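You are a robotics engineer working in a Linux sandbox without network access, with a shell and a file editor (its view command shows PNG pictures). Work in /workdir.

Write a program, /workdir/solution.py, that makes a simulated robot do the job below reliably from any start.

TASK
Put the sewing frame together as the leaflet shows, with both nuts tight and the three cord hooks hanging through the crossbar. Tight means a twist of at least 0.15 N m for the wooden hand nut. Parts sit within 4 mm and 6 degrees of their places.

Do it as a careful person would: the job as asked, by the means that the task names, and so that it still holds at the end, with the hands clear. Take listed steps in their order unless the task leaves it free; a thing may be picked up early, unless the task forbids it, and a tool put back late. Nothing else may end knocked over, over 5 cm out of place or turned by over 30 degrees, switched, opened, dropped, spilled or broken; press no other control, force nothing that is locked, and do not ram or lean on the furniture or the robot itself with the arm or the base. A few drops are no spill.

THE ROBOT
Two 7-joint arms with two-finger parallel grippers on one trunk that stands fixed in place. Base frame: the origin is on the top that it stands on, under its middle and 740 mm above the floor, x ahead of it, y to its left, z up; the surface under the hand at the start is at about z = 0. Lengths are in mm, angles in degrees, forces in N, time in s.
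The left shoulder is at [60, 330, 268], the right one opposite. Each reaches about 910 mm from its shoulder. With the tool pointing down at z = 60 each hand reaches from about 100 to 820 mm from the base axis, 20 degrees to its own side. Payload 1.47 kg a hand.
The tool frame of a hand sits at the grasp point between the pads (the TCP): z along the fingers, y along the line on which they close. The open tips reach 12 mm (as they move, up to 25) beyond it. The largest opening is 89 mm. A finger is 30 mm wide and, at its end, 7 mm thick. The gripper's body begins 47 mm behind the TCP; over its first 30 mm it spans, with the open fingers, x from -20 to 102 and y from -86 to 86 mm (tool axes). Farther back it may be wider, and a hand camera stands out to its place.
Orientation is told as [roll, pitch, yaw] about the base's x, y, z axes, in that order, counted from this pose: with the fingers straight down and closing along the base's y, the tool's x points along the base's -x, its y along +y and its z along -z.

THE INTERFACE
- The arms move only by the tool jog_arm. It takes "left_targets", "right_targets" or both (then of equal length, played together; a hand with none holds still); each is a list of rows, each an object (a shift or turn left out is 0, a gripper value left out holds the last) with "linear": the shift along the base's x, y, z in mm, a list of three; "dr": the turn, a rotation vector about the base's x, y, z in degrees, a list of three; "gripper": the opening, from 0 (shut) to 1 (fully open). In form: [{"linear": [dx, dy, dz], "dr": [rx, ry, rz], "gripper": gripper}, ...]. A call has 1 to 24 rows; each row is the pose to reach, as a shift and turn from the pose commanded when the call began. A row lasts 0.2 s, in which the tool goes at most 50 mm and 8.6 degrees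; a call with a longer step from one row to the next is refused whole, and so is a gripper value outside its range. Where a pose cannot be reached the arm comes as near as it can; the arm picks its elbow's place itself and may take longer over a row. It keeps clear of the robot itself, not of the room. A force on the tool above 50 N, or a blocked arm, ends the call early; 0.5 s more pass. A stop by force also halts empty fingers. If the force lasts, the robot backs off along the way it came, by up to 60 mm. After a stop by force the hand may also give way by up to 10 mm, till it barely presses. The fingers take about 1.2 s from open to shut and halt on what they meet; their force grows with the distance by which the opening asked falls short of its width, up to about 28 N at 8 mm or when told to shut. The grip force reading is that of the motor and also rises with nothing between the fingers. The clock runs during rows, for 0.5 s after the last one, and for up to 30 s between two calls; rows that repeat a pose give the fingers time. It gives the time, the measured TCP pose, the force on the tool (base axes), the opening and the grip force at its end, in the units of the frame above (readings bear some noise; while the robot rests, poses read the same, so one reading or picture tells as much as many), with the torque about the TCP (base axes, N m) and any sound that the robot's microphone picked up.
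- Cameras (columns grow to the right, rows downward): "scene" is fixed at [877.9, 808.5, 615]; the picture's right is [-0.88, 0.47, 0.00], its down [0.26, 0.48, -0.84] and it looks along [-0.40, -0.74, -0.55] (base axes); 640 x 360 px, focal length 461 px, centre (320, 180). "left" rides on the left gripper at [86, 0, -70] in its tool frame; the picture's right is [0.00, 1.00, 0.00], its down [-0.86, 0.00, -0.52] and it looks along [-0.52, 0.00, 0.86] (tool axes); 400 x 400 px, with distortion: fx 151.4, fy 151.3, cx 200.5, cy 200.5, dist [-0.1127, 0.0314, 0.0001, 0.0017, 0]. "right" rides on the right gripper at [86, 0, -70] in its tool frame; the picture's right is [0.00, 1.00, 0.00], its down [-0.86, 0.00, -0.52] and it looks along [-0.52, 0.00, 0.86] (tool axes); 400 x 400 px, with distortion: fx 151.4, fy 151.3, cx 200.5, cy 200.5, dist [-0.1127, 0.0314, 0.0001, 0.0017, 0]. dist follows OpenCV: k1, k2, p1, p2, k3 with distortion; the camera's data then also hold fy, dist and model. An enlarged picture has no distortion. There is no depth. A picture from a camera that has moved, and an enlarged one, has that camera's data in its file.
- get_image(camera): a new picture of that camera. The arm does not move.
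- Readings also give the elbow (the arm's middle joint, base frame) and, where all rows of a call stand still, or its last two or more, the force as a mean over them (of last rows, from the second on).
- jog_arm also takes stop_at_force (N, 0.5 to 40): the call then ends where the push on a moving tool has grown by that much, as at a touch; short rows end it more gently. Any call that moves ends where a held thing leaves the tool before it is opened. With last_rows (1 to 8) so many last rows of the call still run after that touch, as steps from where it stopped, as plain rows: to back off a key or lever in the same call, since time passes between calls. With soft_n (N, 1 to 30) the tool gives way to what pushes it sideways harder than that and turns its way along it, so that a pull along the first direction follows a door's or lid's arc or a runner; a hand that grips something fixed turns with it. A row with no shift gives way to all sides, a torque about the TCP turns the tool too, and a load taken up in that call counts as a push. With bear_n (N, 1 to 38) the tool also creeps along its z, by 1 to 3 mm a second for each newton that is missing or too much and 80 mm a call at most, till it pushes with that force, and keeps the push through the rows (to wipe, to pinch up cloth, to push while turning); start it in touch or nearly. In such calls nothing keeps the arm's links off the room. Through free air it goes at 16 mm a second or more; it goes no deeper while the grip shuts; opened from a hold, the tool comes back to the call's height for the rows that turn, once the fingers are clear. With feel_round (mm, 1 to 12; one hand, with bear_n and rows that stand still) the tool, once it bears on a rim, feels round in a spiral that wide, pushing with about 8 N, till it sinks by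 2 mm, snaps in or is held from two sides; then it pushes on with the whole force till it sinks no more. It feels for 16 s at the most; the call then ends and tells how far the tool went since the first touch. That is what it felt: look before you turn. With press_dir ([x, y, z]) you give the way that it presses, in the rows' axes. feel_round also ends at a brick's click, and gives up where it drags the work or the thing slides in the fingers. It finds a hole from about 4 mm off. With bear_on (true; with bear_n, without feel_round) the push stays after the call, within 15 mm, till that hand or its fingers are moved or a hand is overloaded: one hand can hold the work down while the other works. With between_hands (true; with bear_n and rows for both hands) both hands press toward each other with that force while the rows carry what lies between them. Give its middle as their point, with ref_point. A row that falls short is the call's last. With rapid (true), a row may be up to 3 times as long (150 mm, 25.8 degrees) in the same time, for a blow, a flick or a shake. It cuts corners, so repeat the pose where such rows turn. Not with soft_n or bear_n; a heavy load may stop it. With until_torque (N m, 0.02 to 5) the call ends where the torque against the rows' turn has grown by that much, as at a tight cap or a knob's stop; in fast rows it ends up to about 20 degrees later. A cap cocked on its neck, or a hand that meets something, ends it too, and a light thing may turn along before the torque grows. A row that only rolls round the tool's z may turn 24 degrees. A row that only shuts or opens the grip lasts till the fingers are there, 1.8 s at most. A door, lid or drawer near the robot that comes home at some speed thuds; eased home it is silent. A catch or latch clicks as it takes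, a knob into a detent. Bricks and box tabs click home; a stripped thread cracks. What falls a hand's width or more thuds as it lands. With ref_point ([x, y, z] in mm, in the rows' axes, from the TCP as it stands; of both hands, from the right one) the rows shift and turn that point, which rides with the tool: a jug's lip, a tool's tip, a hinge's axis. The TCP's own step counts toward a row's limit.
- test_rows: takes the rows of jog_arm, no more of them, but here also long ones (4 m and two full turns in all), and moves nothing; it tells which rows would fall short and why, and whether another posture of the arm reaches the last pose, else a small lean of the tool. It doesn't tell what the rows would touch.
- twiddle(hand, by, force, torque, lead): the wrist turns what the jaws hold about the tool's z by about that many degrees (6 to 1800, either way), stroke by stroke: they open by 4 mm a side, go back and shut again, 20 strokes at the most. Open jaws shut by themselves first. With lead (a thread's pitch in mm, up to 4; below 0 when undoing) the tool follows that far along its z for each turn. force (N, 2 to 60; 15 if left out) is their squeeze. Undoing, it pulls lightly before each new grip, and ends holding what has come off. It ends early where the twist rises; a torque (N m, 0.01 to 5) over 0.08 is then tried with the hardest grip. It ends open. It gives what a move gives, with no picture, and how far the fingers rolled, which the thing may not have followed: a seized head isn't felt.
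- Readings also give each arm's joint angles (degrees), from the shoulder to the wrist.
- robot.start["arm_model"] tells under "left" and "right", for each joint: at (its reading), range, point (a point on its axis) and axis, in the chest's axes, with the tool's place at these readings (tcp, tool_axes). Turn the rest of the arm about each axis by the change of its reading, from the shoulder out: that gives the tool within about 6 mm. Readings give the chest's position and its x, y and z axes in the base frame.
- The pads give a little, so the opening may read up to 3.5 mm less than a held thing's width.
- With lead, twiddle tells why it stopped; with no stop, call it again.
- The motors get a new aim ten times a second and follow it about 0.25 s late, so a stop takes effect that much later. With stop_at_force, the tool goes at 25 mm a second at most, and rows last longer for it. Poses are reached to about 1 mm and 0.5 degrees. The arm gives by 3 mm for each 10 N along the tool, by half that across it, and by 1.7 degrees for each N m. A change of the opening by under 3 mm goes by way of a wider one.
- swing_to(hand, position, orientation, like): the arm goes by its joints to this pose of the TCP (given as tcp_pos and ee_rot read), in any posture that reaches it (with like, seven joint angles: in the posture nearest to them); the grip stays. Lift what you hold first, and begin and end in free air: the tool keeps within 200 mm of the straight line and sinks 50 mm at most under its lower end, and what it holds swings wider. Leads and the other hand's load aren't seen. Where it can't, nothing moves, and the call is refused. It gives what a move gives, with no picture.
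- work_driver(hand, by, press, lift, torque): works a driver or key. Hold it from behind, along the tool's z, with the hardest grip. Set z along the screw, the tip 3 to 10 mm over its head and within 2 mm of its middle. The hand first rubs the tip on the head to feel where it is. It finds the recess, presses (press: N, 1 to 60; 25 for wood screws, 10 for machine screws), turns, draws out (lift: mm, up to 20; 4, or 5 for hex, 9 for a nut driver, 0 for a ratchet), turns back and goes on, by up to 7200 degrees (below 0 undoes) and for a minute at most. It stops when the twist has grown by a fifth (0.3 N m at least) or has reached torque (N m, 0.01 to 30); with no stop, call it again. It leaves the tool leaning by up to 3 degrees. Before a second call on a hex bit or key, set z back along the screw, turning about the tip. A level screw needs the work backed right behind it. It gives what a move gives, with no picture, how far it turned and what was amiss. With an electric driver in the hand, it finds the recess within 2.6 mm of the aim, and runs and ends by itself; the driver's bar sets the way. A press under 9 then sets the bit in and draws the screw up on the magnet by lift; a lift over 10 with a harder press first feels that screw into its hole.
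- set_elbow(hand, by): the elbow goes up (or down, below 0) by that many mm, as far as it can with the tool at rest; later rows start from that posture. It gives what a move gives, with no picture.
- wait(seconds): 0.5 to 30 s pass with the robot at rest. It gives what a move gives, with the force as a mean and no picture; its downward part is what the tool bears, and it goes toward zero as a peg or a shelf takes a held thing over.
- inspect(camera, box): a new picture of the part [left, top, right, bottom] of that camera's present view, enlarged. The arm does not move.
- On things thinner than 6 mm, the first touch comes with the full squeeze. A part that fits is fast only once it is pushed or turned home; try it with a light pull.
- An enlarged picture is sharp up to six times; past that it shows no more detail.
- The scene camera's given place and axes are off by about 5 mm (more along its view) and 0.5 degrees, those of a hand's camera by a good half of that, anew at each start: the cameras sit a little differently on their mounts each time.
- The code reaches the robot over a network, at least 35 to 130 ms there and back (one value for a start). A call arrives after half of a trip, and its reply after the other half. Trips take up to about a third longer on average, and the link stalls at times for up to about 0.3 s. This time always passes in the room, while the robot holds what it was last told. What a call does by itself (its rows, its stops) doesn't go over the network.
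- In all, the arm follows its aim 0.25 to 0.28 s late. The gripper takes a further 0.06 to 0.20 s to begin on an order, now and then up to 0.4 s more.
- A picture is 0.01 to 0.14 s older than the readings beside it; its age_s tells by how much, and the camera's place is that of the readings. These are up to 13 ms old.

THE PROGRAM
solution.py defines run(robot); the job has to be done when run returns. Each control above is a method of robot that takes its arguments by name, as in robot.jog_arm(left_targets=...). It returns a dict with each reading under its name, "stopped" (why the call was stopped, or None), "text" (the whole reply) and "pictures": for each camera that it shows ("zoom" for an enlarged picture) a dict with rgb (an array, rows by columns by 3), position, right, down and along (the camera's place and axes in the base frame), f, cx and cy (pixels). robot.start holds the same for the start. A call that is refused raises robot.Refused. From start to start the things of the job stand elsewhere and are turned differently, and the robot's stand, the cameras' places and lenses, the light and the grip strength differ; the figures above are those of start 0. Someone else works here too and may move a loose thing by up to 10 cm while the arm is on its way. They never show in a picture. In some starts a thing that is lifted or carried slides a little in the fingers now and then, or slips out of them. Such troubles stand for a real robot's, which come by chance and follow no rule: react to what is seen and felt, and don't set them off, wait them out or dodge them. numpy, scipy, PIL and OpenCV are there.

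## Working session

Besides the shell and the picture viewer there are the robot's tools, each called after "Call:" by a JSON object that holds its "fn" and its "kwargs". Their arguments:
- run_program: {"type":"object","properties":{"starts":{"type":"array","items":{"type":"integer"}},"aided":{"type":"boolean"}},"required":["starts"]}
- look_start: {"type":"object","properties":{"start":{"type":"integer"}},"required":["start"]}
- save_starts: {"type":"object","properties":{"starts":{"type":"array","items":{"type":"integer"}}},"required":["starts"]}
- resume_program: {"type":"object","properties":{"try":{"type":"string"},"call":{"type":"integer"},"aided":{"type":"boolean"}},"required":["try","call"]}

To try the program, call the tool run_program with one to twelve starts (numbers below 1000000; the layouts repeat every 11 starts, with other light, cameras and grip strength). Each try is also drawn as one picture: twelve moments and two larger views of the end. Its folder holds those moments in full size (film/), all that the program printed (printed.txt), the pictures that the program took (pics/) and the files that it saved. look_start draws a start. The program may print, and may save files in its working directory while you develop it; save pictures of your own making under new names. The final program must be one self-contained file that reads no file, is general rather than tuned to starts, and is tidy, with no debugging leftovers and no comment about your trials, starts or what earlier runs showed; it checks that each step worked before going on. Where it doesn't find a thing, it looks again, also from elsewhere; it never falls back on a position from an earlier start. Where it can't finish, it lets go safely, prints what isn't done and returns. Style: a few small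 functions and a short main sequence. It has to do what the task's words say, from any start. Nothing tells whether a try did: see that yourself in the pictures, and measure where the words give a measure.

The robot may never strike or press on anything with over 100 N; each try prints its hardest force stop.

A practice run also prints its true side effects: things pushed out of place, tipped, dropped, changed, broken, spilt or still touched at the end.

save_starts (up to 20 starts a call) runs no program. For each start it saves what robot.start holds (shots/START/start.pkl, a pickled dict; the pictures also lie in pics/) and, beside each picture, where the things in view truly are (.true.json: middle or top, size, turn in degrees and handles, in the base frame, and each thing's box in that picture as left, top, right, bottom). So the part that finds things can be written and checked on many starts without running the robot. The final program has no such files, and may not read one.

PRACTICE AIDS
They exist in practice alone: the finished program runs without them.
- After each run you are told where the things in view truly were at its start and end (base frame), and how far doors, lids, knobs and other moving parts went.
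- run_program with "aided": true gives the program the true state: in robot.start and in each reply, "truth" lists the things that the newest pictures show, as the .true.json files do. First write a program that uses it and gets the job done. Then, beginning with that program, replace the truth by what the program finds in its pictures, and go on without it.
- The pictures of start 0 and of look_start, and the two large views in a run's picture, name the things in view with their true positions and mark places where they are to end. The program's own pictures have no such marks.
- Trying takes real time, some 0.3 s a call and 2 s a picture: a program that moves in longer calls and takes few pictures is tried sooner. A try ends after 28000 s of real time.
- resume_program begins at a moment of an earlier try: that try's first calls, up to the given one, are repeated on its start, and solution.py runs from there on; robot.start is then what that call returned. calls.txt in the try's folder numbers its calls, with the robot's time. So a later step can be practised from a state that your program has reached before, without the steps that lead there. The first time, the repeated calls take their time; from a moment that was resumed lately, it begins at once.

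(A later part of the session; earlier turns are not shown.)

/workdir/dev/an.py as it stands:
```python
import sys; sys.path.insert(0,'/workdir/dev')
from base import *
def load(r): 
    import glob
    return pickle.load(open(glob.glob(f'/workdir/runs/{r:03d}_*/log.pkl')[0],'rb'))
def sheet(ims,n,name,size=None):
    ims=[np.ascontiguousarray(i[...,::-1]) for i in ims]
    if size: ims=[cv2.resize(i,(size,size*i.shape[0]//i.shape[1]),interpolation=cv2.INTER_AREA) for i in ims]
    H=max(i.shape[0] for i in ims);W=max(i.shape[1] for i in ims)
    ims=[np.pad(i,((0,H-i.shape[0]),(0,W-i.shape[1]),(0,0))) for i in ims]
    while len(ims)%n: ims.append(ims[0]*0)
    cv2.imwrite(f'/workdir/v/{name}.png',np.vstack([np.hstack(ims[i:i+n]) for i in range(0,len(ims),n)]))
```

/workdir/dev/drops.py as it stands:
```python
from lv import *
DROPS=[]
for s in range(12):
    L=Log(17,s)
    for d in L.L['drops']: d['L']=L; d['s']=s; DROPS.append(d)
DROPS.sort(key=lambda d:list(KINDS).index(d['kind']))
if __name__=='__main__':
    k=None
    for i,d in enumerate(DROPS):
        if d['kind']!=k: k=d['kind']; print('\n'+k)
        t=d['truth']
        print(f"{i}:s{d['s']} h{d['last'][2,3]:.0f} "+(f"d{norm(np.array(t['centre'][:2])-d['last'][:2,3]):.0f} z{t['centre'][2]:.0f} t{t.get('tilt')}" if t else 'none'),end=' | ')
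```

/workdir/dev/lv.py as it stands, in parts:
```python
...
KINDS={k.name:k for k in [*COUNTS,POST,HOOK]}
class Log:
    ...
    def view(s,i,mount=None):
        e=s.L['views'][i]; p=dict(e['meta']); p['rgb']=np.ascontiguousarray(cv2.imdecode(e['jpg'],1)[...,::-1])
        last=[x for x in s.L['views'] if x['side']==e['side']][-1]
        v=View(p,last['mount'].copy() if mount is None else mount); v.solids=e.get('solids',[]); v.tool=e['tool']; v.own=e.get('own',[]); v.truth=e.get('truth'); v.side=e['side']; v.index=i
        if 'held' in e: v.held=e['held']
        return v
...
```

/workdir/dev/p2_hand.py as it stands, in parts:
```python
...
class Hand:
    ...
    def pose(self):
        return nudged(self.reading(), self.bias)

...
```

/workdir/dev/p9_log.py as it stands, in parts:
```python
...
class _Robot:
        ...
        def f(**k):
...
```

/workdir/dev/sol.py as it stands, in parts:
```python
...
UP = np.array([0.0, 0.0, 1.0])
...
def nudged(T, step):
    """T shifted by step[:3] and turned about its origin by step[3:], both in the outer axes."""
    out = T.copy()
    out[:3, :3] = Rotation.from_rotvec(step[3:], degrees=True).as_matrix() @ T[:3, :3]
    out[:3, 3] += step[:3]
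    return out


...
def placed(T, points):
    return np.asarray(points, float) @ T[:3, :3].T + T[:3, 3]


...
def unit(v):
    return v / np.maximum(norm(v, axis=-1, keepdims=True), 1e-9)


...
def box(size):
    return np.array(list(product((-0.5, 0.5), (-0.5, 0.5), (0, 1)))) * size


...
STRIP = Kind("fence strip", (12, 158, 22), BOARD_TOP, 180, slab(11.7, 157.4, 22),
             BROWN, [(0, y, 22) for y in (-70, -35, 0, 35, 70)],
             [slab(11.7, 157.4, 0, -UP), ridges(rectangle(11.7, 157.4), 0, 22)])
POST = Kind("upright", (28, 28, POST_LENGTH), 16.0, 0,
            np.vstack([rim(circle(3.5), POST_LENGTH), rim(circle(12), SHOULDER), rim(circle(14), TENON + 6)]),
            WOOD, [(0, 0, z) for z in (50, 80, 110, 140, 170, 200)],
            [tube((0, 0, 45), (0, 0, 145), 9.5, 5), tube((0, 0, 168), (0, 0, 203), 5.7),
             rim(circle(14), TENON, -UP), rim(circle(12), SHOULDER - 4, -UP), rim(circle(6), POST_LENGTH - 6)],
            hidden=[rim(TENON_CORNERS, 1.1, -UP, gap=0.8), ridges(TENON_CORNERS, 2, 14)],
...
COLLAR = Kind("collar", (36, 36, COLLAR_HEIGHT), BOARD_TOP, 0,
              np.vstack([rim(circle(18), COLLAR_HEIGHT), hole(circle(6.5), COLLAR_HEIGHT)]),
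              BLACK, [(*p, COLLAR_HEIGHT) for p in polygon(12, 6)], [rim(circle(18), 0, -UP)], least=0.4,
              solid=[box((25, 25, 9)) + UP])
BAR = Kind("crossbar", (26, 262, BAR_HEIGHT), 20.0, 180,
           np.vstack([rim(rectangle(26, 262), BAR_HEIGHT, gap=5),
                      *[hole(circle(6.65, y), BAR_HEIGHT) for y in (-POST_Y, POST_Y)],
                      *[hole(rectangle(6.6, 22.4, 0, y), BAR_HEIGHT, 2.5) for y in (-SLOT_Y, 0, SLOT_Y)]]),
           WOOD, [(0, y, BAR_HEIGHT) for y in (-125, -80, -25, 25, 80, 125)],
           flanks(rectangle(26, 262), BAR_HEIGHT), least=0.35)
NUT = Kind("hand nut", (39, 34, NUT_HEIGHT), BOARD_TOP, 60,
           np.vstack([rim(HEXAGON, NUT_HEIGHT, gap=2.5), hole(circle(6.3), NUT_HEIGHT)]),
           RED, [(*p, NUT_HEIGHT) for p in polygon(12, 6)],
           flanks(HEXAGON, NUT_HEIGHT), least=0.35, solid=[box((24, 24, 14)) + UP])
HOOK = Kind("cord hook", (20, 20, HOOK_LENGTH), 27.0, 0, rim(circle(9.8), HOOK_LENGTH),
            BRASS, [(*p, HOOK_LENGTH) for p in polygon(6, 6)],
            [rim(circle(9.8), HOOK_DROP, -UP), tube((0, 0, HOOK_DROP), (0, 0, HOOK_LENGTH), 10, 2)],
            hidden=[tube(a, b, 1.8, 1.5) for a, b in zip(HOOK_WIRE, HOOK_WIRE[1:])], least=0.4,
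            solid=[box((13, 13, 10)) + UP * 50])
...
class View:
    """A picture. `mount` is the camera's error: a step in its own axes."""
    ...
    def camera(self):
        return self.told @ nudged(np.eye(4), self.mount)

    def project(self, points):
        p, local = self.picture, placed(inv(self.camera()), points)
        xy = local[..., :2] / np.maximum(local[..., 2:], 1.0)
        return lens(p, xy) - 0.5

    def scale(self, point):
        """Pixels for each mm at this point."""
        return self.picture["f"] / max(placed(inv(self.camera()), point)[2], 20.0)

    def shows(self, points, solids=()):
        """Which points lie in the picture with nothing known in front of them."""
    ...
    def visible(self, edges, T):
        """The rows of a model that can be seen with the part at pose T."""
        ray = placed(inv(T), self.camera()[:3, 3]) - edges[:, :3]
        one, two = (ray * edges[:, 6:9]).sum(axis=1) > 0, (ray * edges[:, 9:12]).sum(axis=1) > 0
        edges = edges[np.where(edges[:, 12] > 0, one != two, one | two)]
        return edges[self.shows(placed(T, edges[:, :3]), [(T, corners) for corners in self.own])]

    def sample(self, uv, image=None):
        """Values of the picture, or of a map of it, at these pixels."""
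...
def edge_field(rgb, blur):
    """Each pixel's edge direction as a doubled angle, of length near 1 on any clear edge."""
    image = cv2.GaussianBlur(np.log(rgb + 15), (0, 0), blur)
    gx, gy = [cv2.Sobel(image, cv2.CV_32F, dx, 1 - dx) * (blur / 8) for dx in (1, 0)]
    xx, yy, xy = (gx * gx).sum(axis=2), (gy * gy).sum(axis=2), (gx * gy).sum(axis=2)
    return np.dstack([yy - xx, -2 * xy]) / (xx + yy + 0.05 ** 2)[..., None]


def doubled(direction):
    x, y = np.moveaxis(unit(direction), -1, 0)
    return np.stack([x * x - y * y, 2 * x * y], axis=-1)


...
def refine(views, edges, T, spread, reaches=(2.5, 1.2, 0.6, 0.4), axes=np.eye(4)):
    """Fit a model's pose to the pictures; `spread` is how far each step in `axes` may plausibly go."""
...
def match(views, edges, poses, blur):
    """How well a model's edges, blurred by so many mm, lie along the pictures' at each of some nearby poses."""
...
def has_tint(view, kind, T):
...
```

```bash
cd /workdir/runs; for s in 10 6; do echo "## $s"; awk '/==== upright 112/{p=1} /==== upright -112/{p=0} p' 017_start$s/trace.txt | grep -vE "\[(8|5|15)\]" | sed 's/  */ /g' | cut -d' ' -f3- | cut -c1-140 | head -26; done
```

```text
## 10
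c66 v34 ==== upright 112.0
c68 v35 sight l upright 15 [388.8 -77.2 16. ] -0.1
c70 v36 sight l upright 10 [388.7 -77.5 16. ] -0.1
c76 v37 sight l frame bed 8 [399.4 127.6 12. ] 0.2
c77 v37 . jog l [4] [382.1, 216.9, 237.4] F [-0.3, 0.4, 0.7] 
c78 v37 bear -0.0 -> -0.0 [0.1, 0.5, 2.8]
c79 v37 felt 0.0
c81 v38 sight l frame bed 8 [399.5 127.1 12. ] 0.2
c83 v40 grasp upright 0.64 moved [-1.2 -0.5 0. -0.1 -0.2 0. ] w 11.6 yaw 0.3 TRUE-est [-0.3 -0.2 0.4] yaw 0.0 tilt 0
c94 v40 . jog l [11] [436.2, 238.0, 237.3] F [-0.2, 1.4, 1.9] 
c94 v40 lowered False 27.7 [ 1.4 -0.7] from [-0.3 -0.2]
c100 v40 . jog l [11] [435.6, 239.1, 237.0] F [-0.3, -0.9, 0.7] 
c100 v40 lowered False 27.4 [1.4 0.9] from [-0.5 -0.1]
c109 v40 . jog l [11] [435.9, 239.0, 237.0] F [-0.5, 0.5, 0.3] 
c109 v40 lowered False 27.4 [1.7 0.8] from [ 1.2 -0.8]
c114 v40 . jog l [11] [435.3, 238.1, 236.9] F [0.0, -0.1, 1.8] 
c114 v40 lowered False 27.3 [ 1.1 -0.1] from [-0.8 0.5]
c123 v40 . jog l [11] [435.1, 239.9, 236.5] F [0.2, -0.1, 0.2] 
c123 v40 lowered False 26.9 [1. 1.4] from [-0.5 0.3]
c132 v40 . jog l [11] [434.2, 237.0, 236.7] F [-0.2, 0.5, 0.6] 
c132 v40 lowered False 27.1 [-0. -1.2] from [-0.1 0.3]
c133 v40 TROUBLE the upright does not go into its place
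c134 v40 PUTBACK
c145 v40 . jog l [11] [387.3, -79.1, 230.6] F [-0.1, 0.6, 1.3] 
c145 v40 lowered False 25.0 [-0.9 -0.5] from [-0.4 -0.2]
c150 v40 . jog l [11] [389.8, -77.9, 230.5] F [-0.9, -0.6, 0.8] 
## 6
c67 v34 ==== upright 112.0
c71 v35 sight r upright 15 [ 388.5 -178.4 16. ] -0.1
c73 v36 sight r upright 10 [ 388.5 -178.5 16. ] -0.1
c80 v37 sight r frame bed 8 [398.3 26.3 12. ] -0.0
c81 v37 . jog r [4] [382.5, 116.5, 238.8] F [0.0, 0.2, 0.7] 
c82 v37 bear -0.3 -> -0.3 [0.3, 0.1, 1.9]
c83 v37 felt 0.0
c85 v38 sight r frame bed 8 [397.9 26.2 12. ] -0.0
c87 v40 grasp upright 0.64 moved [ 0.4 0.1 -0. -0. 0.6 -0. ] w 11.7 yaw 0.1 TRUE-est [ 1.1 -0.1 0.5] yaw 0.0 tilt 0
c95 v40 . jog r [11] [436.3, 139.4, 238.3] F [0.7, -0.9, 0.9] 
c95 v40 lowered False 27.9 [1.7 1.2] from [ 0.3 -0.3]
c101 v40 . jog r [11] [435.1, 138.0, 237.8] F [-0.5, -0.3, 0.5] 
c101 v40 lowered False 27.4 [ 0. -0.4] from [-0.2 -0.4]
c110 v40 . jog r [11] [435.4, 138.4, 237.6] F [-0.3, -0.5, 1.3] 
c110 v40 lowered False 27.2 [ 0.3 -0. ] from [0.8 0.8]
c119 v40 . jog r [11] [433.9, 139.7, 237.8] F [0.0, -0.9, 0.6] 
c119 v40 lowered False 27.4 [-0.8 1.2] from [-0.5 0.7]
c125 v40 . jog r [11] [435.7, 138.7, 237.7] F [0.6, 0.1, 0.2] 
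c125 v40 lowered False 27.3 [1.1 0.5] from [0.5 1. ]
c131 v40 . jog r [11] [436.1, 137.1, 237.7] F [-0.9, 0.4, 1.1] 
c131 v40 lowered False 27.3 [ 1.2 -0.7] from [-0.3 -0.9]
c132 v40 TROUBLE the upright does not go into its place
c133 v40 PUTBACK
c140 v40 . jog r [11] [392.1, -177.1, 231.2] F [0.5, -0.8, 0.9] 
c140 v40 lowered False 24.8 [2.1 0.7] from [-0. -0.3]
c146 v40 . jog r [11] [393.4, -178.5, 230.6] F [0.0, 0.5, 1.1] 
```

```bash
cd /workdir/dev; cat > seq.py <<'EOF'
from lv import *
run,s,t0,t1=int(sys.argv[1]),int(sys.argv[2]),float(sys.argv[3]),float(sys.argv[4])
L=Log(run,s)
for n,k,r in L.calls:
    if t0<=r['time']<=t1:
        h=k.get('hand') or ('left' if 'left_targets' in k else 'right'); rows=k.get(h+'_targets',[{}])
        print(f"{r['time']:.1f}",len(rows),np.round(rows[-1].get('linear',[0,0,0]),1),np.round(rows[-1].get('dr',[0,0,0]),1),k.get('stop_at_force',k.get('bear_n','')),'->',r[h+'_tcp_pos'],r[h+'_ee_rot'],r[h+'_contact_force'],'S' if r['stopped'] else '')
EOF
grep -E " c(76|100) " ../runs/017_start10/trace.txt | cut -c1-20 | tail -3; python seq.py 17 10 $(grep -E " c76 " ../runs/017_start10/trace.txt | head -1 | awk '{print $1-1}') $(grep -E " c109 " ../runs/017_start10/trace.txt | head -1 | awk '{print $1+0.2}')
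```

```text
 148.5 c76 v37 sight
 181.0 c100 v40    .
 181.0 c100 v40 lowe
148.5 16 [ -5.1 294.9  36.8] [-0.1 -0.2  0.2]  -> [381.5, 214.3, 278.5] [0.3, 0.1, -164.8] [0.2, 0.1, -1.0] 
152.6 19 [  0.   0. -70.] [0. 0. 0.] 4 -> [382.1, 216.9, 237.4] [0.3, 0.1, -164.8] [-0.3, 0.4, 0.7] S
154.3 6 [0 0 0] [0 0 0] 3 -> [382.2, 216.8, 237.4] [0.3, 0.1, -164.8] [0.1, 0.5, 2.8] 
156.1 6 [ 0.  0. 20.] [0. 0. 0.] 15 -> [382.5, 216.4, 255.0] [0.4, 0.1, -164.8] [-0.7, -0.6, -0.1] 
158.3 8 [116.9  23.2   0.1] [ 0.2  0.  -0.1]  -> [498.1, 241.0, 256.3] [0.3, 0.1, -164.8] [0.5, 1.0, -0.2] 
161.7 6 [-64.8  -1.5  -3.6] [ 0.1 -0.1 -0. ]  -> [437.5, 238.6, 252.6] [0.1, 0.0, -164.8] [0.3, -1.3, 0.3] 
162.7 2 [-2.8  0.4  1.1] [0. 0. 0.]  -> [434.2, 237.4, 253.7] [0.1, 0.0, -164.9] [-0.1, -0.3, -1.0] 
163.7 2 [ 0.3  1.1 -0. ] [0. 0. 0.]  -> [433.6, 239.2, 253.4] [0.1, 0.0, -164.9] [0.8, -0.8, -0.2] 
164.7 2 [ 0.6 -0.1  0.2] [0. 0. 0.]  -> [433.6, 239.1, 253.4] [0.1, 0.0, -164.9] [0.4, 0.2, -0.4] 
165.7 2 [ 0.6 -0.   0.2] [0. 0. 0.]  -> [433.6, 239.1, 253.4] [0.1, 0.0, -164.9] [-1.0, 0.9, -0.5] 
166.6 2 [ 0.6 -0.   0.2] [0. 0. 0.]  -> [434.7, 238.8, 254.4] [0.1, 0.0, -164.9] [0.3, -0.6, -0.2] 
168.4 6 [  0.   0. -12.] [0. 0. 0.] 5 -> [433.2, 240.7, 242.1] [0.1, 0.0, -164.9] [-0.6, -0.7, -0.4] 
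169.4 2 [ 1.5 -1.7 -0.4] [0. 0. 0.]  -> [434.4, 238.8, 242.0] [0.1, 0.0, -164.9] [-0.7, 0.4, -0.6] 
170.9 19 [  0.    0.  -44.4] [0. 0. 0.] 5 -> [435.1, 237.8, 237.4] [0.1, 0.0, -164.9] [-0.2, 0.0, 0.4] S
172.2 17 [  0.    0.  -39.8] [0. 0. 0.] 8 -> [435.3, 238.4, 237.3] [0.2, 0.0, -164.8] [-0.1, -0.5, 0.1] S
173.5 17 [  0.    0.  -39.8] [0. 0. 0.] 11 -> [436.2, 238.0, 237.3] [0.0, 0.0, -164.8] [-0.2, 1.4, 1.9] S
174.7 3 [0.  0.  4.3] [0. 0. 0.] 15 -> [436.1, 238.1, 241.2] [0.1, 0.0, -164.9] [0.0, 0.1, -0.1] 
175.7 2 [-1.4  0.9  0.5] [0. 0. 0.]  -> [434.7, 237.7, 242.2] [0.1, 0.0, -164.9] [-0.1, 0.4, -1.1] 
176.7 2 [-0.   0.9 -0.4] [0. 0. 0.]  -> [434.2, 238.9, 240.9] [0.1, 0.0, -164.9] [0.6, 0.1, -0.6] 
178.2 19 [  0.    0.  -43.3] [0. 0. 0.] 5 -> [434.9, 238.9, 237.1] [0.0, 0.0, -164.9] [0.6, 1.1, 1.2] S
179.5 17 [  0.    0.  -39.5] [0. 0. 0.] 8 -> [434.5, 238.6, 237.0] [0.0, 0.2, -164.9] [0.4, 0.4, 0.1] S
181.0 17 [  0.    0.  -39.4] [0. 0. 0.] 11 -> [435.6, 239.1, 237.0] [-0.1, 0.2, -164.9] [-0.3, -0.9, 0.7] S
182.2 3 [0.  0.  4.6] [0. 0. 0.] 15 -> [435.5, 240.1, 240.3] [0.0, 0.2, -164.9] [-0.2, 0.3, 0.1] 
183.2 2 [-0.5 -1.6  1.4] [0. 0. 0.]  -> [434.4, 238.2, 242.1] [0.0, 0.2, -164.9] [0.2, 0.4, -1.2] 
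184.1 2 [ 0.4  0.2 -0.3] [0. 0. 0.]  -> [434.4, 238.2, 242.0] [0.0, 0.2, -164.9] [-1.1, -0.3, -0.9] 
185.1 2 [ 0.4  0.2 -0.2] [0. 0. 0.]  -> [434.4, 238.2, 242.0] [0.0, 0.2, -164.9] [0.5, 0.7, -1.3] 
186.1 2 [ 0.4  0.2 -0.2] [0. 0. 0.]  -> [434.4, 238.2, 242.0] [0.0, 0.2, -164.9] [0.6, 0.0, -0.5] 
187.1 2 [ 0.4  0.2 -0.2] [0. 0. 0.]  -> [435.3, 237.7, 241.7] [0.0, 0.2, -164.9] [0.2, 0.0, -0.6] 
188.6 19 [  0.    0.  -44.1] [0. 0. 0.] 5 -> [434.9, 238.5, 237.1] [0.0, 0.1, -164.9] [0.4, -0.3, -0.1] S
189.8 17 [  0.    0.  -39.5] [0. 0. 0.] 8 -> [436.0, 238.5, 237.1] [0.0, 0.1, -164.9] [1.2, -0.5, 0.8] S
191.2 17 [  0.    0.  -39.5] [0. 0. 0.] 11 -> [435.9, 239.0, 237.0] [-0.1, 0.2, -164.9] [-0.5, 0.5, 0.3] S
```

```bash
cd /workdir/dev; cat > dv.py <<'EOF'
from drops import *
def dsheet(ids,which=(0,),n=6,size=270):
    ims=[]
    for w in which:
        for i in ids:
            d=DROPS[i]; vs=[d['v0']]+d['near']; im=d['L'].view(vs[min(w,len(vs)-1)]).picture['rgb'].copy(); cv2.putText(im,str(i),(3,24),0,.8,(255,0,0),2,cv2.LINE_AA); ims.append(im)
    sheet(ims,n,'a',size)
if __name__=='__main__': dsheet(eval(sys.argv[1]),eval(sys.argv[2]))
EOF
python dv.py "range(70,82)" "(0,2)"
```

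```text
(no output)
```

View /workdir/v/a.png

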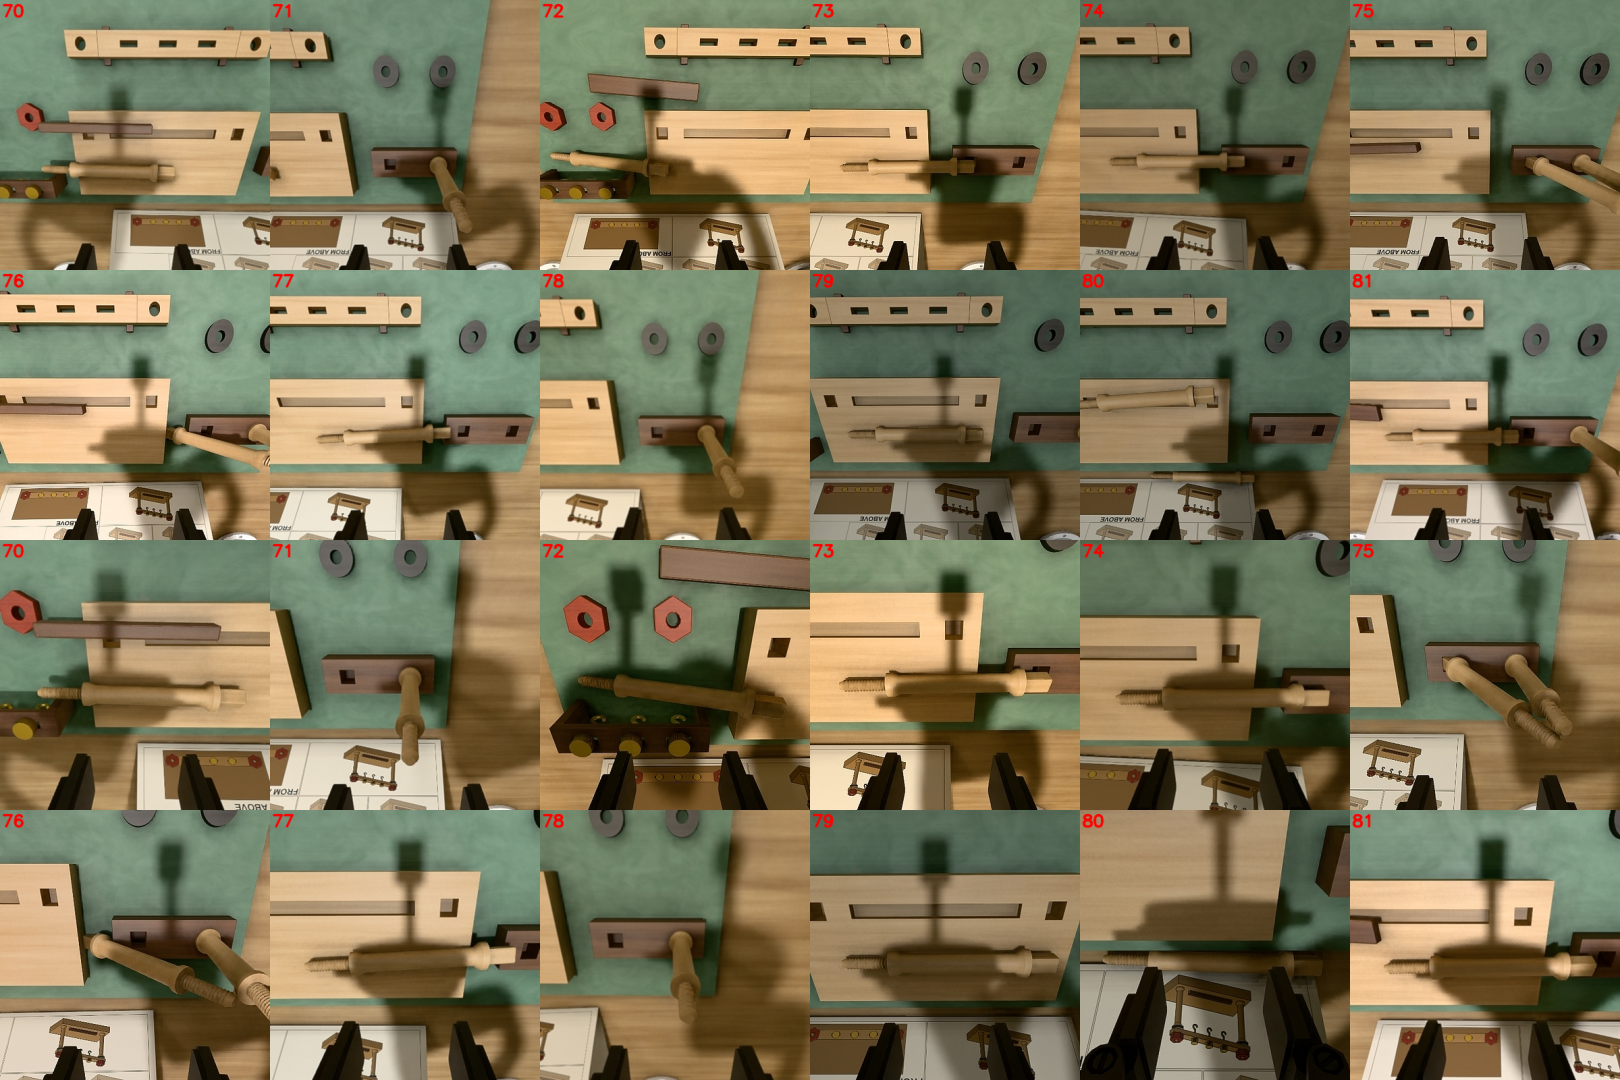

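```bash
cd /workdir/dev; cat > tum.py <<'EOF'
from drops import *
from multiprocessing import Pool
import time
cv2.setNumThreads(1)
def middle(kind,T): return placed(T,UP*kind.size[2]/2)
def guesses(view, kind, centre, half, top=40):
    cell = np.clip(max(kind.size) / 70, 1.2, 2.2)
    ticks, eye, radius = np.arange(-half, half, cell), view.camera()[:3, 3], int(0.8 * max(kind.size) / cell)
    edges, found = np.vstack([kind.edges, *kind.hidden]), []
    bare = View(view.picture, view.mount); bare.own = view.own
    for tilt in TILTS[kind]:
        stance = pose(pitch=tilt) @ pose(-UP * kind.size[2] / 2)
        mid = np.r_[centre[:2], 30 - placed(stance, box(kind.size))[:, 2].min()]
        grid = mid + np.dstack([*np.meshgrid(ticks, ticks), np.zeros((len(ticks),) * 2)])
        smooth = cv2.GaussianBlur(view.rgb, (0, 0), max(0.3, 0.4 * cell * view.scale(mid)))
        strokes = edge_field(view.sample(view.project(grid), smooth), 0.9)
        turns = np.arange(0, 360, 200 / radius); scores=[]
        for turn in turns:
            T = pose(mid, turn) @ stance
            rows = bare.visible(edges, T)
            a, b = [(eye + (p - eye) * (mid[2] - eye[2]) / (p[:, 2:] - eye[2]) - mid)[:, :2] / cell + radius for p in (placed(T, rows[:, :3]), placed(T, rows[:, :3] + 0.1 * rows[:, 3:6]))]
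            stamp = np.zeros((2 * radius + 1, 2 * radius + 1, 2), np.float32)
            column, row = np.clip(a.round().astype(int), 0, 2 * radius).T
            np.add.at(stamp, (row, column), doubled(b - a) / max(len(rows), 15))
            scores.append(sum(cv2.filter2D(strokes[..., c].copy(), -1, stamp[..., c].copy(), borderType=cv2.BORDER_CONSTANT) for c in (0, 1)))
        best, turn = np.max(scores, axis=0), turns[np.argmax(scores, axis=0)]
        found += [(best[at], pose(grid[at], turn[at]) @ stance, tilt) for at in map(tuple, np.argwhere((best == ndimage.maximum_filter(best, 9)) & (best > 0.2)))]
    return [f for f in sorted(found, key=lambda f: -f[0])[:400] if has_tint(view, kind, f[1])][:top]
TILTS={POST:(0,20,40,65,90,105),STRIP:(0,90),BAR:(0,90),NUT:(0,45,90),COLLAR:(0,45,90),HOOK:(0,40,81,105,-81,-105,180)}
def one(i):
    d=DROPS[i]; K=KINDS[d['kind']]; v=d['L'].view(d['v0']); t=d['truth']; t0=time.time()
    g=guesses(v,K,d['last'][:2,3],170)
    uv=v.project(np.array(t['centre'])); e=[norm(v.project(middle(K,T))-uv)/v.scale(t['centre']) for s,T,_ in g]
    ok=[j for j,x in enumerate(e) if x<4+.08*max(K.size)]
    return i,g,f"{i} {d['kind'][:5]} t{t.get('tilt')} "+(f"rank {ok[0]} sc {g[ok[0]][0]:.2f}/{g[0][0]:.2f} tilt {g[ok[0]][2]} e{e[ok[0]]:.0f}" if ok else f"NONE vis {v.shows(np.array([t['centre']]))[0]}")+f" {time.time()-t0:.0f}s"
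if __name__=='__main__':
    with Pool(2) as p: R=p.map(one,eval(sys.argv[1]),1)
    print(' | '.join(r[2] for r in R))
    pickle.dump({r[0]:r[1] for r in R},open('/tmp/guess.pkl','wb'))
EOF
OMP_NUM_THREADS=1 python tum.py "range(104)"
```

```text
0 cross t0 rank 3 sc 0.61/0.65 tilt 0 e6 2s | 1 cross t0 rank 2 sc 0.49/0.53 tilt 0 e14 2s | 2 cross t0 rank 1 sc 0.62/0.66 tilt 0 e5 2s | 3 cross t4 rank 0 sc 0.70/0.70 tilt 0 e2 2s | 4 cross t4 NONE vis True 2s | 5 cross t0 NONE vis True 2s | 6 cross t179 rank 0 sc 0.69/0.69 tilt 0 e1 2s | 7 cross t3 rank 0 sc 0.68/0.68 tilt 90 e23 2s | 8 cross t9 rank 3 sc 0.50/0.55 tilt 90 e20 2s | 9 cross t180 NONE vis True 2s | 10 cross t0 rank 12 sc 0.38/0.53 tilt 0 e17 2s | 11 cross t0 NONE vis True 2s | 12 fence t0 rank 4 sc 0.63/0.74 tilt 0 e2 1s | 13 fence t90 rank 11 sc 0.52/0.76 tilt 90 e3 1s | 14 fence t0 rank 0 sc 0.74/0.74 tilt 0 e1 1s | 15 fence t0 rank 11 sc 0.54/0.66 tilt 0 e4 1s | 16 fence t0 rank 5 sc 0.63/0.74 tilt 0 e3 1s | 17 fence t0 rank 3 sc 0.64/0.72 tilt 0 e5 1s | 18 fence t0 rank 4 sc 0.63/0.72 tilt 0 e6 1s | 19 fence t90 rank 0 sc 0.74/0.74 tilt 90 e1 1s | 20 fence t90 rank 0 sc 0.74/0.74 tilt 90 e2 1s | 21 fence t90 rank 3 sc 0.56/0.62 tilt 90 e5 1s | 22 fence t0 rank 0 sc 0.74/0.74 tilt 0 e6 1s | 23 fence t90 rank 2 sc 0.68/0.73 tilt 90 e4 1s | 24 colla t0 rank 0 sc 0.79/0.79 tilt 0 e1 1s | 25 colla t0 rank 14 sc 0.60/0.83 tilt 45 e5 1s | 26 colla t180 rank 6 sc 0.49/0.62 tilt 0 e3 1s | 27 colla t0 rank 1 sc 0.79/0.81 tilt 0 e2 1s | 28 colla t34 rank 25 sc 0.47/0.80 tilt 45 e3 1s | 29 colla t0 rank 0 sc 0.78/0.78 tilt 0 e1 1s | 30 colla t180 rank 5 sc 0.50/0.69 tilt 0 e1 1s | 31 colla t0 rank 0 sc 0.82/0.82 tilt 0 e1 1s | 32 colla t0 rank 5 sc 0.53/0.74 tilt 45 e2 1s | 33 colla t0 rank 0 sc 0.85/0.85 tilt 0 e1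 1s | 34 colla t0 rank 0 sc 0.86/0.86 tilt 0 e2 1s | 35 colla t0 rank 0 sc 0.86/0.86 tilt 0 e2 1s | 36 colla t0 rank 2 sc 0.68/0.81 tilt 0 e1 1s | 37 colla t0 rank 1 sc 0.74/0.84 tilt 0 e2 1s | 38 colla t54 rank 6 sc 0.69/0.72 tilt 45 e2 1s | 39 colla t0 rank 2 sc 0.78/0.85 tilt 0 e1 1s | 40 colla t180 rank 5 sc 0.79/0.93 tilt 0 e1 1s | 41 colla t0 rank 5 sc 0.80/0.97 tilt 0 e1 2s | 42 colla t0 rank 0 sc 0.83/0.83 tilt 0 e2 2s | 43 colla t0 rank 4 sc 0.75/0.85 tilt 45 e2 2s | 44 colla t0 rank 0 sc 0.80/0.80 tilt 0 e0 2s | 45 colla t180 rank 9 sc 0.59/0.75 tilt 0 e0 2s | 46 hand  t180 rank 0 sc 0.69/0.69 tilt 0 e4 2s | 47 hand  t0 rank 0 sc 0.72/0.72 tilt 0 e2 2s | 48 hand  t180 rank 0 sc 0.51/0.51 tilt 45 e6 2s | 49 hand  t0 rank 0 sc 0.73/0.73 tilt 0 e1 2s | 50 hand  t180 rank 0 sc 0.58/0.58 tilt 45 e7 2s | 51 hand  t90 rank 11 sc 0.23/0.50 tilt 45 e0 2s | 52 hand  t180 rank 0 sc 0.69/0.69 tilt 0 e4 2s | 53 hand  t180 rank 0 sc 0.73/0.73 tilt 0 e2 2s | 54 hand  t0 rank 0 sc 0.61/0.61 tilt 45 e5 2s | 55 hand  t0 rank 0 sc 0.71/0.71 tilt 0 e2 2s | 56 hand  t38 rank 0 sc 0.46/0.46 tilt 45 e3 2s | 57 hand  t90 rank 10 sc 0.34/0.60 tilt 45 e4 2s | 58 hand  t0 rank 0 sc 0.54/0.54 tilt 45 e5 2s | 59 hand  t0 rank 0 sc 0.72/0.72 tilt 0 e1 2s | 60 hand  t180 rank 0 sc 0.46/0.46 tilt 45 e6 2s | 61 hand  t0 rank 0 sc 0.73/0.73 tilt 0 e1 2s | 62 hand  t152 rank 0 sc 0.68/0.68 tilt 45 e2 2s | 63 hand  t180 rank 0 sc 0.74/0.74 tilt 0 e2 2s | 64 hand  t30 rank 0 sc 0.61/0.61 tilt 0 e1 2s | 65 hand  t90 rank 8 sc 0.32/0.44 tilt 45 e4 2s | 66 hand  t180 rank 0 sc 0.41/0.41 tilt 45 e3 2s | 67 hand  t0 rank 0 sc 0.73/0.73 tilt 0 e3 2s | 68 hand  t90 NONE vis True 2s | 69 hand  t5 rank 2 sc 0.44/0.46 tilt 0 e3 2s | 70 uprig t91 rank 12 sc 0.40/0.58 tilt 105 e6 4s | 71 uprig t0 rank 19 sc 0.35/0.56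 tilt 20 e14 4s | 72 uprig t105 rank 22 sc 0.37/0.54 tilt 40 e7 4s | 73 uprig t88 rank 19 sc 0.37/0.60 tilt 20 e11 4s | 74 uprig t88 rank 38 sc 0.32/0.64 tilt 105 e17 4s | 75 uprig t27 rank 17 sc 0.36/0.55 tilt 40 e16 4s | 76 uprig t38 rank 16 sc 0.37/0.72 tilt 20 e16 4s | 77 uprig t89 rank 19 sc 0.35/0.56 tilt 65 e11 4s | 78 uprig t0 rank 20 sc 0.36/0.56 tilt 65 e6 4s | 79 uprig t91 rank 21 sc 0.36/0.67 tilt 105 e8 4s | 80 uprig t92 NONE vis True 4s | 81 uprig t89 rank 19 sc 0.38/0.54 tilt 65 e9 4s | 82 cord  t81 rank 7 sc 0.44/0.54 tilt -81 e2 3s | 83 cord  t99 rank 1 sc 0.52/0.54 tilt 180 e4 3s | 84 cord  t101 rank 0 sc 0.58/0.58 tilt 105 e1 3s | 85 cord  t97 rank 6 sc 0.51/0.65 tilt 105 e2 3s | 86 cord  t34 rank 14 sc 0.44/0.66 tilt 180 e2 3s | 87 cord  t108 rank 0 sc 0.61/0.61 tilt 180 e3 3s | 88 cord  t81 rank 2 sc 0.45/0.57 tilt -105 e5 3s | 89 cord  t0 rank 1 sc 0.64/0.68 tilt 0 e5 3s | 90 cord  t81 NONE vis True 3s | 91 cord  t82 NONE vis True 3s | 92 cord  t81 NONE vis False 3s | 93 cord  t81 rank 0 sc 0.45/0.45 tilt 0 e5 3s | 94 cord  t110 rank 0 sc 0.59/0.59 tilt 105 e1 3s | 95 cord  t103 rank 0 sc 0.62/0.62 tilt 105 e1 3s | 96 cord  t35 rank 2 sc 0.54/0.61 tilt 0 e7 3s | 97 cord  t81 NONE vis True 3s | 98 cord  t81 rank 11 sc 0.49/0.61 tilt 105 e1 3s | 99 cord  t81 rank 1 sc 0.53/0.58 tilt 105 e3 3s | 100 cord  t81 NONE vis True 3s | 101 cord  t0 rank 1 sc 0.58/0.63 tilt 0 e6 3s | 102 cord  t81 NONE vis True 3s | 103 cord  t180 rank 0 sc 0.54/0.54 tilt 180 e6 3s
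```

```bash
cd /workdir/dev; cat > tum.py <<'EOF'
from drops import *
from multiprocessing import Pool
import time,os
cv2.setNumThreads(1)
OPT=os.environ.get('OPT','')
def middle(kind,T): return placed(T,UP*kind.size[2]/2)
def efield(rgb, blur, floor):
    image = cv2.GaussianBlur(np.log(rgb + 15), (0, 0), blur)
    gx, gy = [cv2.Sobel(image, cv2.CV_32F, dx, 1 - dx) * (blur / 8) for dx in (1, 0)]
    xx, yy, xy = (gx * gx).sum(axis=2), (gy * gy).sum(axis=2), (gx * gy).sum(axis=2)
    return np.dstack([yy - xx, -2 * xy]) / (xx + yy + floor ** 2)[..., None]
def flattened(view, points, z):
    eye = view.camera()[:3, 3]
    return (eye + (points - eye) * (z - eye[2]) / (points[:, 2:] - eye[2]))[:, :2]
def guesses(view, kind, centre, half, known, top=40):
    cell = np.clip(max(kind.size) / 70, 1.2, 2.0)
    ticks, radius = np.arange(-half, half, cell), int(0.8 * max(kind.size) / cell)
    edges, found = np.vstack([kind.edges, *kind.hidden]), []
    bare = View(view.picture, view.mount); bare.own = view.own
    for tilt in TILTS[kind]:
        stance = pose(pitch=tilt) @ pose(-UP * kind.size[2] / 2)
        mid = np.r_[centre[:2], 30 - placed(stance, box(kind.size))[:, 2].min()]
        grid = mid + np.dstack([*np.meshgrid(ticks, ticks), np.zeros((len(ticks),) * 2)])
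        smooth = cv2.GaussianBlur(view.rgb, (0, 0), max(0.3, 0.4 * cell * view.scale(mid)))
        strokes = efield(view.sample(view.project(grid), smooth), 0.9, 0.025 if 's' in OPT else 0.05) * bare.shows(grid)[..., None]
        if 'k' in OPT:
            fresh = np.ones(grid.shape[:2], np.float32)
            for K, T in known:
                rows = bare.visible(K.edges, T)
                if not len(rows): continue
                for a, b in zip(*[(flattened(view, placed(T, rows[:, :3] + s * rows[:, 3:6]), mid[2]) - grid[0, 0, :2]) / cell for s in (-4, 4)]):
                    cv2.line(fresh, tuple(a.round().astype(int).tolist()), tuple(b.round().astype(int).tolist()), 0.3, 3)
            strokes *= fresh[..., None]
        strokes=strokes.astype(np.float32)
        turns = np.arange(0, 360, 150 / radius); scores=[]
        for turn in turns:
            T = pose(mid, turn) @ stance
            rows = bare.visible(edges, T)
            a, b = [(flattened(view, placed(T, rows[:, :3] + s * rows[:, 3:6]), mid[2]) - mid[:2]) / cell + radius for s in (0, 0.1)]
            stamp = np.zeros((2 * radius + 1, 2 * radius + 1, 2), np.float32)
            column, row = np.clip(a.round().astype(int), 0, 2 * radius).T
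            stamp[row, column] = doubled(b - a) * (norm(b - a, axis=1, keepdims=True) * cell * 10 if 'w' in OPT else 1)
            n = norm(stamp, axis=2).sum()
            scores.append(sum(cv2.filter2D(strokes[..., c].copy(), -1, stamp[..., c].copy(), borderType=cv2.BORDER_CONSTANT) for c in (0, 1)) / (n + 20))
        best, turn = np.max(scores, axis=0), turns[np.argmax(scores, axis=0)]
        found += [(best[at], pose(grid[at], turn[at]) @ stance, tilt) for at in map(tuple, np.argwhere((best == ndimage.maximum_filter(best, 9)) & (best > 0.15)))]
    return [f for f in sorted(found, key=lambda f: -f[0])[:400] if has_tint(view, kind, f[1]) and middle(kind,f[1])[0]>270][:top]
TILTS={POST:(0,20,40,65,90,105),STRIP:(0,90),BAR:(0,90),NUT:(0,45,90),COLLAR:(0,45,90),HOOK:(0,40,81,105,-81,-105,180)}
def one(i):
    d=DROPS[i]; K=KINDS[d['kind']]; v=d['L'].view(d['v0']); t=d['truth']; t0=time.time()
    g=guesses(v,K,d['last'][:2,3],170,[(KINDS[k],T) for k,T,_ in d['known']])
    uv=v.project(np.array(t['centre'])); e=[norm(v.project(middle(K,T))-uv)/v.scale(t['centre']) for s,T,_ in g]
    ok=[j for j,x in enumerate(e) if x<4+.08*max(K.size)]
    return i,g,f"{i} "+(f"r{ok[0]} {g[ok[0]][0]:.2f}/{g[0][0]:.2f}" if ok else f"NONE")
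if __name__=='__main__':
    with Pool(2) as p: R=p.map(one,eval(sys.argv[1]),1)
    print(OPT,' | '.join(r[2] for r in R))
    pickle.dump({r[0]:r[1] for r in R},open('/tmp/guess.pkl','wb'))
EOF
for o in w ws wk wks; do OPT=$o OMP_NUM_THREADS=1 python tum.py "[*range(70,82),1,4,5,9,10,11,13,15,21]"; done
```

```text
w 70 r5 0.39/0.50 | 71 r24 0.29/0.49 | 72 r5 0.37/0.40 | 73 r4 0.41/0.54 | 74 r21 0.32/0.55 | 75 r17 0.31/0.49 | 76 r29 0.30/0.42 | 77 r4 0.37/0.58 | 78 r15 0.32/0.51 | 79 r6 0.38/0.47 | 80 r11 0.33/0.56 | 81 r4 0.40/0.49 | 1 r1 0.47/0.58 | 4 r0 0.64/0.64 | 5 NONE | 9 NONE | 10 r27 0.35/0.54 | 11 NONE | 13 NONE | 15 r8 0.52/0.62 | 21 NONE
ws 70 r5 0.43/0.55 | 71 r11 0.36/0.54 | 72 r5 0.39/0.44 | 73 r4 0.45/0.59 | 74 r19 0.35/0.60 | 75 r34 0.33/0.55 | 76 NONE | 77 r4 0.40/0.49 | 78 r20 0.35/0.66 | 79 r7 0.42/0.53 | 80 NONE | 81 r4 0.43/0.56 | 1 r10 0.50/0.65 | 4 NONE | 5 NONE | 9 NONE | 10 r21 0.42/0.60 | 11 NONE | 13 r23 0.55/0.75 | 15 r10 0.56/0.66 | 21 NONE
wk 70 r1 0.40/0.42 | 71 r12 0.27/0.35 | 72 r9 0.32/0.36 | 73 r0 0.37/0.37 | 74 r7 0.31/0.39 | 75 NONE | 76 NONE | 77 r2 0.33/0.40 | 78 NONE | 79 r1 0.38/0.39 | 80 r3 0.33/0.35 | 81 r1 0.38/0.39 | 1 r33 0.31/0.58 | 4 NONE | 5 NONE | 9 NONE | 10 r25 0.34/0.54 | 11 NONE | 13 r32 0.37/0.52 | 15 r3 0.53/0.61 | 21 NONE
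wks 70 r1 0.44/0.45 | 71 r8 0.31/0.38 | 72 r10 0.34/0.44 | 73 r1 0.40/0.41 | 74 r10 0.34/0.43 | 75 NONE | 76 NONE | 77 r3 0.36/0.49 | 78 NONE | 79 r1 0.42/0.48 | 80 r20 0.30/0.40 | 81 r1 0.41/0.42 | 1 r37 0.34/0.65 | 4 r36 0.31/0.63 | 5 NONE | 9 NONE | 10 r15 0.41/0.60 | 11 NONE | 13 r9 0.55/0.61 | 15 r4 0.56/0.66 | 21 NONE
```

```bash
cd /workdir/dev; cat > stl.py <<'EOF'
from drops import *
from multiprocessing import Pool
import time,os
cv2.setNumThreads(1)
def middle(kind,T): return placed(T,UP*kind.size[2]/2)
def settle(views, kind, T, depth=15, n=200):
    edges, half = np.vstack([kind.edges, *kind.hidden]), pose(UP * kind.size[2] / 2)
    ray, rng = unit(placed(T, half[:3, 3]) - views[0].camera()[:3, 3]), np.random.default_rng(0)
    def moved(step): return pose(ray * step[6]) @ T @ nudged(half, step[:6]) @ inv(half)
    mean, spread = np.zeros(7), np.diag(np.r_[1.5 + 0.04 * np.array(kind.size), 6, 6, 6, depth] ** 2)
    for blur in np.geomspace(2.5, 0.6, 12):
        steps = rng.multivariate_normal(mean, spread, n); steps[n//2] = mean
        best = steps[np.argsort(-match(views, edges, [moved(s) for s in steps], blur))[:n//10]]
        mean, spread = best.mean(axis=0), 0.4 * spread + 0.6 * np.cov(best.T)
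    F = refine(views, edges, moved(mean), (3, 3, 3, 2, 2, 2), (1.2, 0.7, 0.4))
    return match(views, edges, [F], 0.4)[0], F
def truthfit(i):
    d=DROPS[i]; K=KINDS[d['kind']]; t=d['truth']; views=[d['L'].view(j) for j in d['near']]
    if t['centre'][2]<0 or len(views)<3: return None
    edges=np.vstack([K.edges,*K.hidden]); tilt=t.get('tilt'); c=[]
    for az in range(0,360,5):
        for sw in ((0,90,180,270) if K in (STRIP,BAR,HOOK) else (0,)) if K is not NUT else (0,20,40):
            T=pose(t['centre'],az)@pose(pitch=tilt)@pose(yaw=sw)@pose(-UP*K.size[2]/2)
            c.append((match(views[1:2],edges,[T],1.5)[0],T))
    c.sort(key=lambda f:-f[0])
    fits=[settle(views,K,T,3) for _,T in c[:4]]
    fits=[f for f in fits if norm(middle(K,f[1])-t['centre'])<6] or fits
    return max(fits,key=lambda f:f[0])
if __name__=='__main__':
    t0=time.time()
    with Pool(2) as p: R=p.map(truthfit,range(104),1)
    pickle.dump(R,open('truthfit.pkl','wb'))
    for i,r in enumerate(R):
        if r: d=DROPS[i]; print(f"{i} {r[0]:.2f} e{norm(middle(KINDS[d['kind']],r[1])-d['truth']['centre']):.0f} t{np.degrees(np.arccos(r[1][2,2]))-d['truth']['tilt']:.0f}",end=' | ')
    print(time.time()-t0)
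EOF
OMP_NUM_THREADS=1 timeout 570 python stl.py
```

```text
0 0.93 e0 t3 | 1 0.79 e0 t2 | 2 0.93 e1 t4 | 3 0.92 e1 t1 | 4 0.86 e1 t2 | 5 0.84 e1 t2 | 6 0.96 e1 t-3 | 7 0.93 e1 t1 | 8 0.74 e1 t0 | 9 0.79 e1 t-4 | 10 0.83 e1 t0 | 11 0.80 e1 t2 | 12 0.76 e1 t0 | 13 0.82 e1 t4 | 14 0.86 e1 t0 | 15 0.74 e1 t0 | 16 0.69 e0 t0 | 17 0.76 e1 t0 | 18 0.75 e1 t0 | 19 0.83 e1 t-0 | 20 0.86 e1 t-6 | 21 0.84 e1 t-1 | 22 0.83 e1 t0 | 23 0.75 e1 t9 | 24 0.89 e1 t0 | 25 0.88 e1 t0 | 26 0.78 e0 t-1 | 27 0.87 e1 t0 | 28 0.90 e2 t-0 | 29 0.89 e1 t0 | 30 0.84 e1 t-1 | 31 0.89 e1 t1 | 32 0.86 e1 t0 | 33 0.87 e1 t0 | 34 0.89 e1 t0 | 35 0.90 e1 t0 | 36 0.89 e1 t0 | 37 0.88 e1 t0 | 38 0.74 e1 t0 | 39 0.89 e1 t0 | 40 0.78 e1 t-7 | 41 0.89 e1 t0 | 42 0.89 e1 t0 | 43 0.87 e1 t0 | 44 0.89 e1 t0 | 45 0.85 e1 t-0 | 46 0.88 e1 t-1 | 47 0.89 e1 t0 | 48 0.76 e1 t-1 | 49 0.87 e1 t1 | 50 0.67 e1 t-2 | 51 0.75 e0 t1 | 52 0.87 e1 t-1 | 53 0.86 e1 t-1 | 54 0.75 e1 t0 | 55 0.88 e1 t1 | 56 0.75 e1 t-1 | 57 0.86 e1 t-0 | 58 0.80 e1 t1 | 59 0.90 e1 t1 | 60 0.68 e0 t-1 | 61 0.85 e0 t1 | 62 0.86 e1 t0 | 63 0.85 e1 t-1 | 64 0.79 e1 t1 | 65 0.83 e1 t-0 | 66 0.74 e1 t-2 | 67 0.88 e1 t1 | 68 0.84 e1 t-1 | 69 0.70 e1 t-0 | 70 0.39 e1 t0 | 71 0.66 e1 t0 | 72 0.58 e1 t-0 | 73 0.49 e1 t-0 | 74 0.50 e1 t0 | 75 0.62 e1 t0 | 76 0.60 e0 t0 | 77 0.46 e1 t-1 | 78 0.61 e2 t0 | 79 0.49 e1 t-0 | 80 0.42 e0 t-0 | 81 0.51 e0 t-1 | 82 0.82 e1 t-0 | 83 0.81 e1 t0 | 84 0.81 e1 t-0 | 85 0.75 e1 t0 | 86 0.57 e0 t1 | 87 0.79 e1 t-0 | 88 0.84 e1 t0 | 89 0.83 e2 t1 | 90 0.83 e1 t-0 | 91 0.81 e1 t-0 | 93 0.64 e1 t0 | 94 0.78 e1 t-1 | 95 0.81 e1 t-0 | 96 0.71 e1 t-0 | 97 0.80 e1 t0 | 98 0.81 e0 t-0 | 99 0.80 e1 t-0 | 101 0.79 e1 t2 | 102 0.84 e1 t-0 | 103 0.82 e1 t-0 | 439.7898049354553
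```

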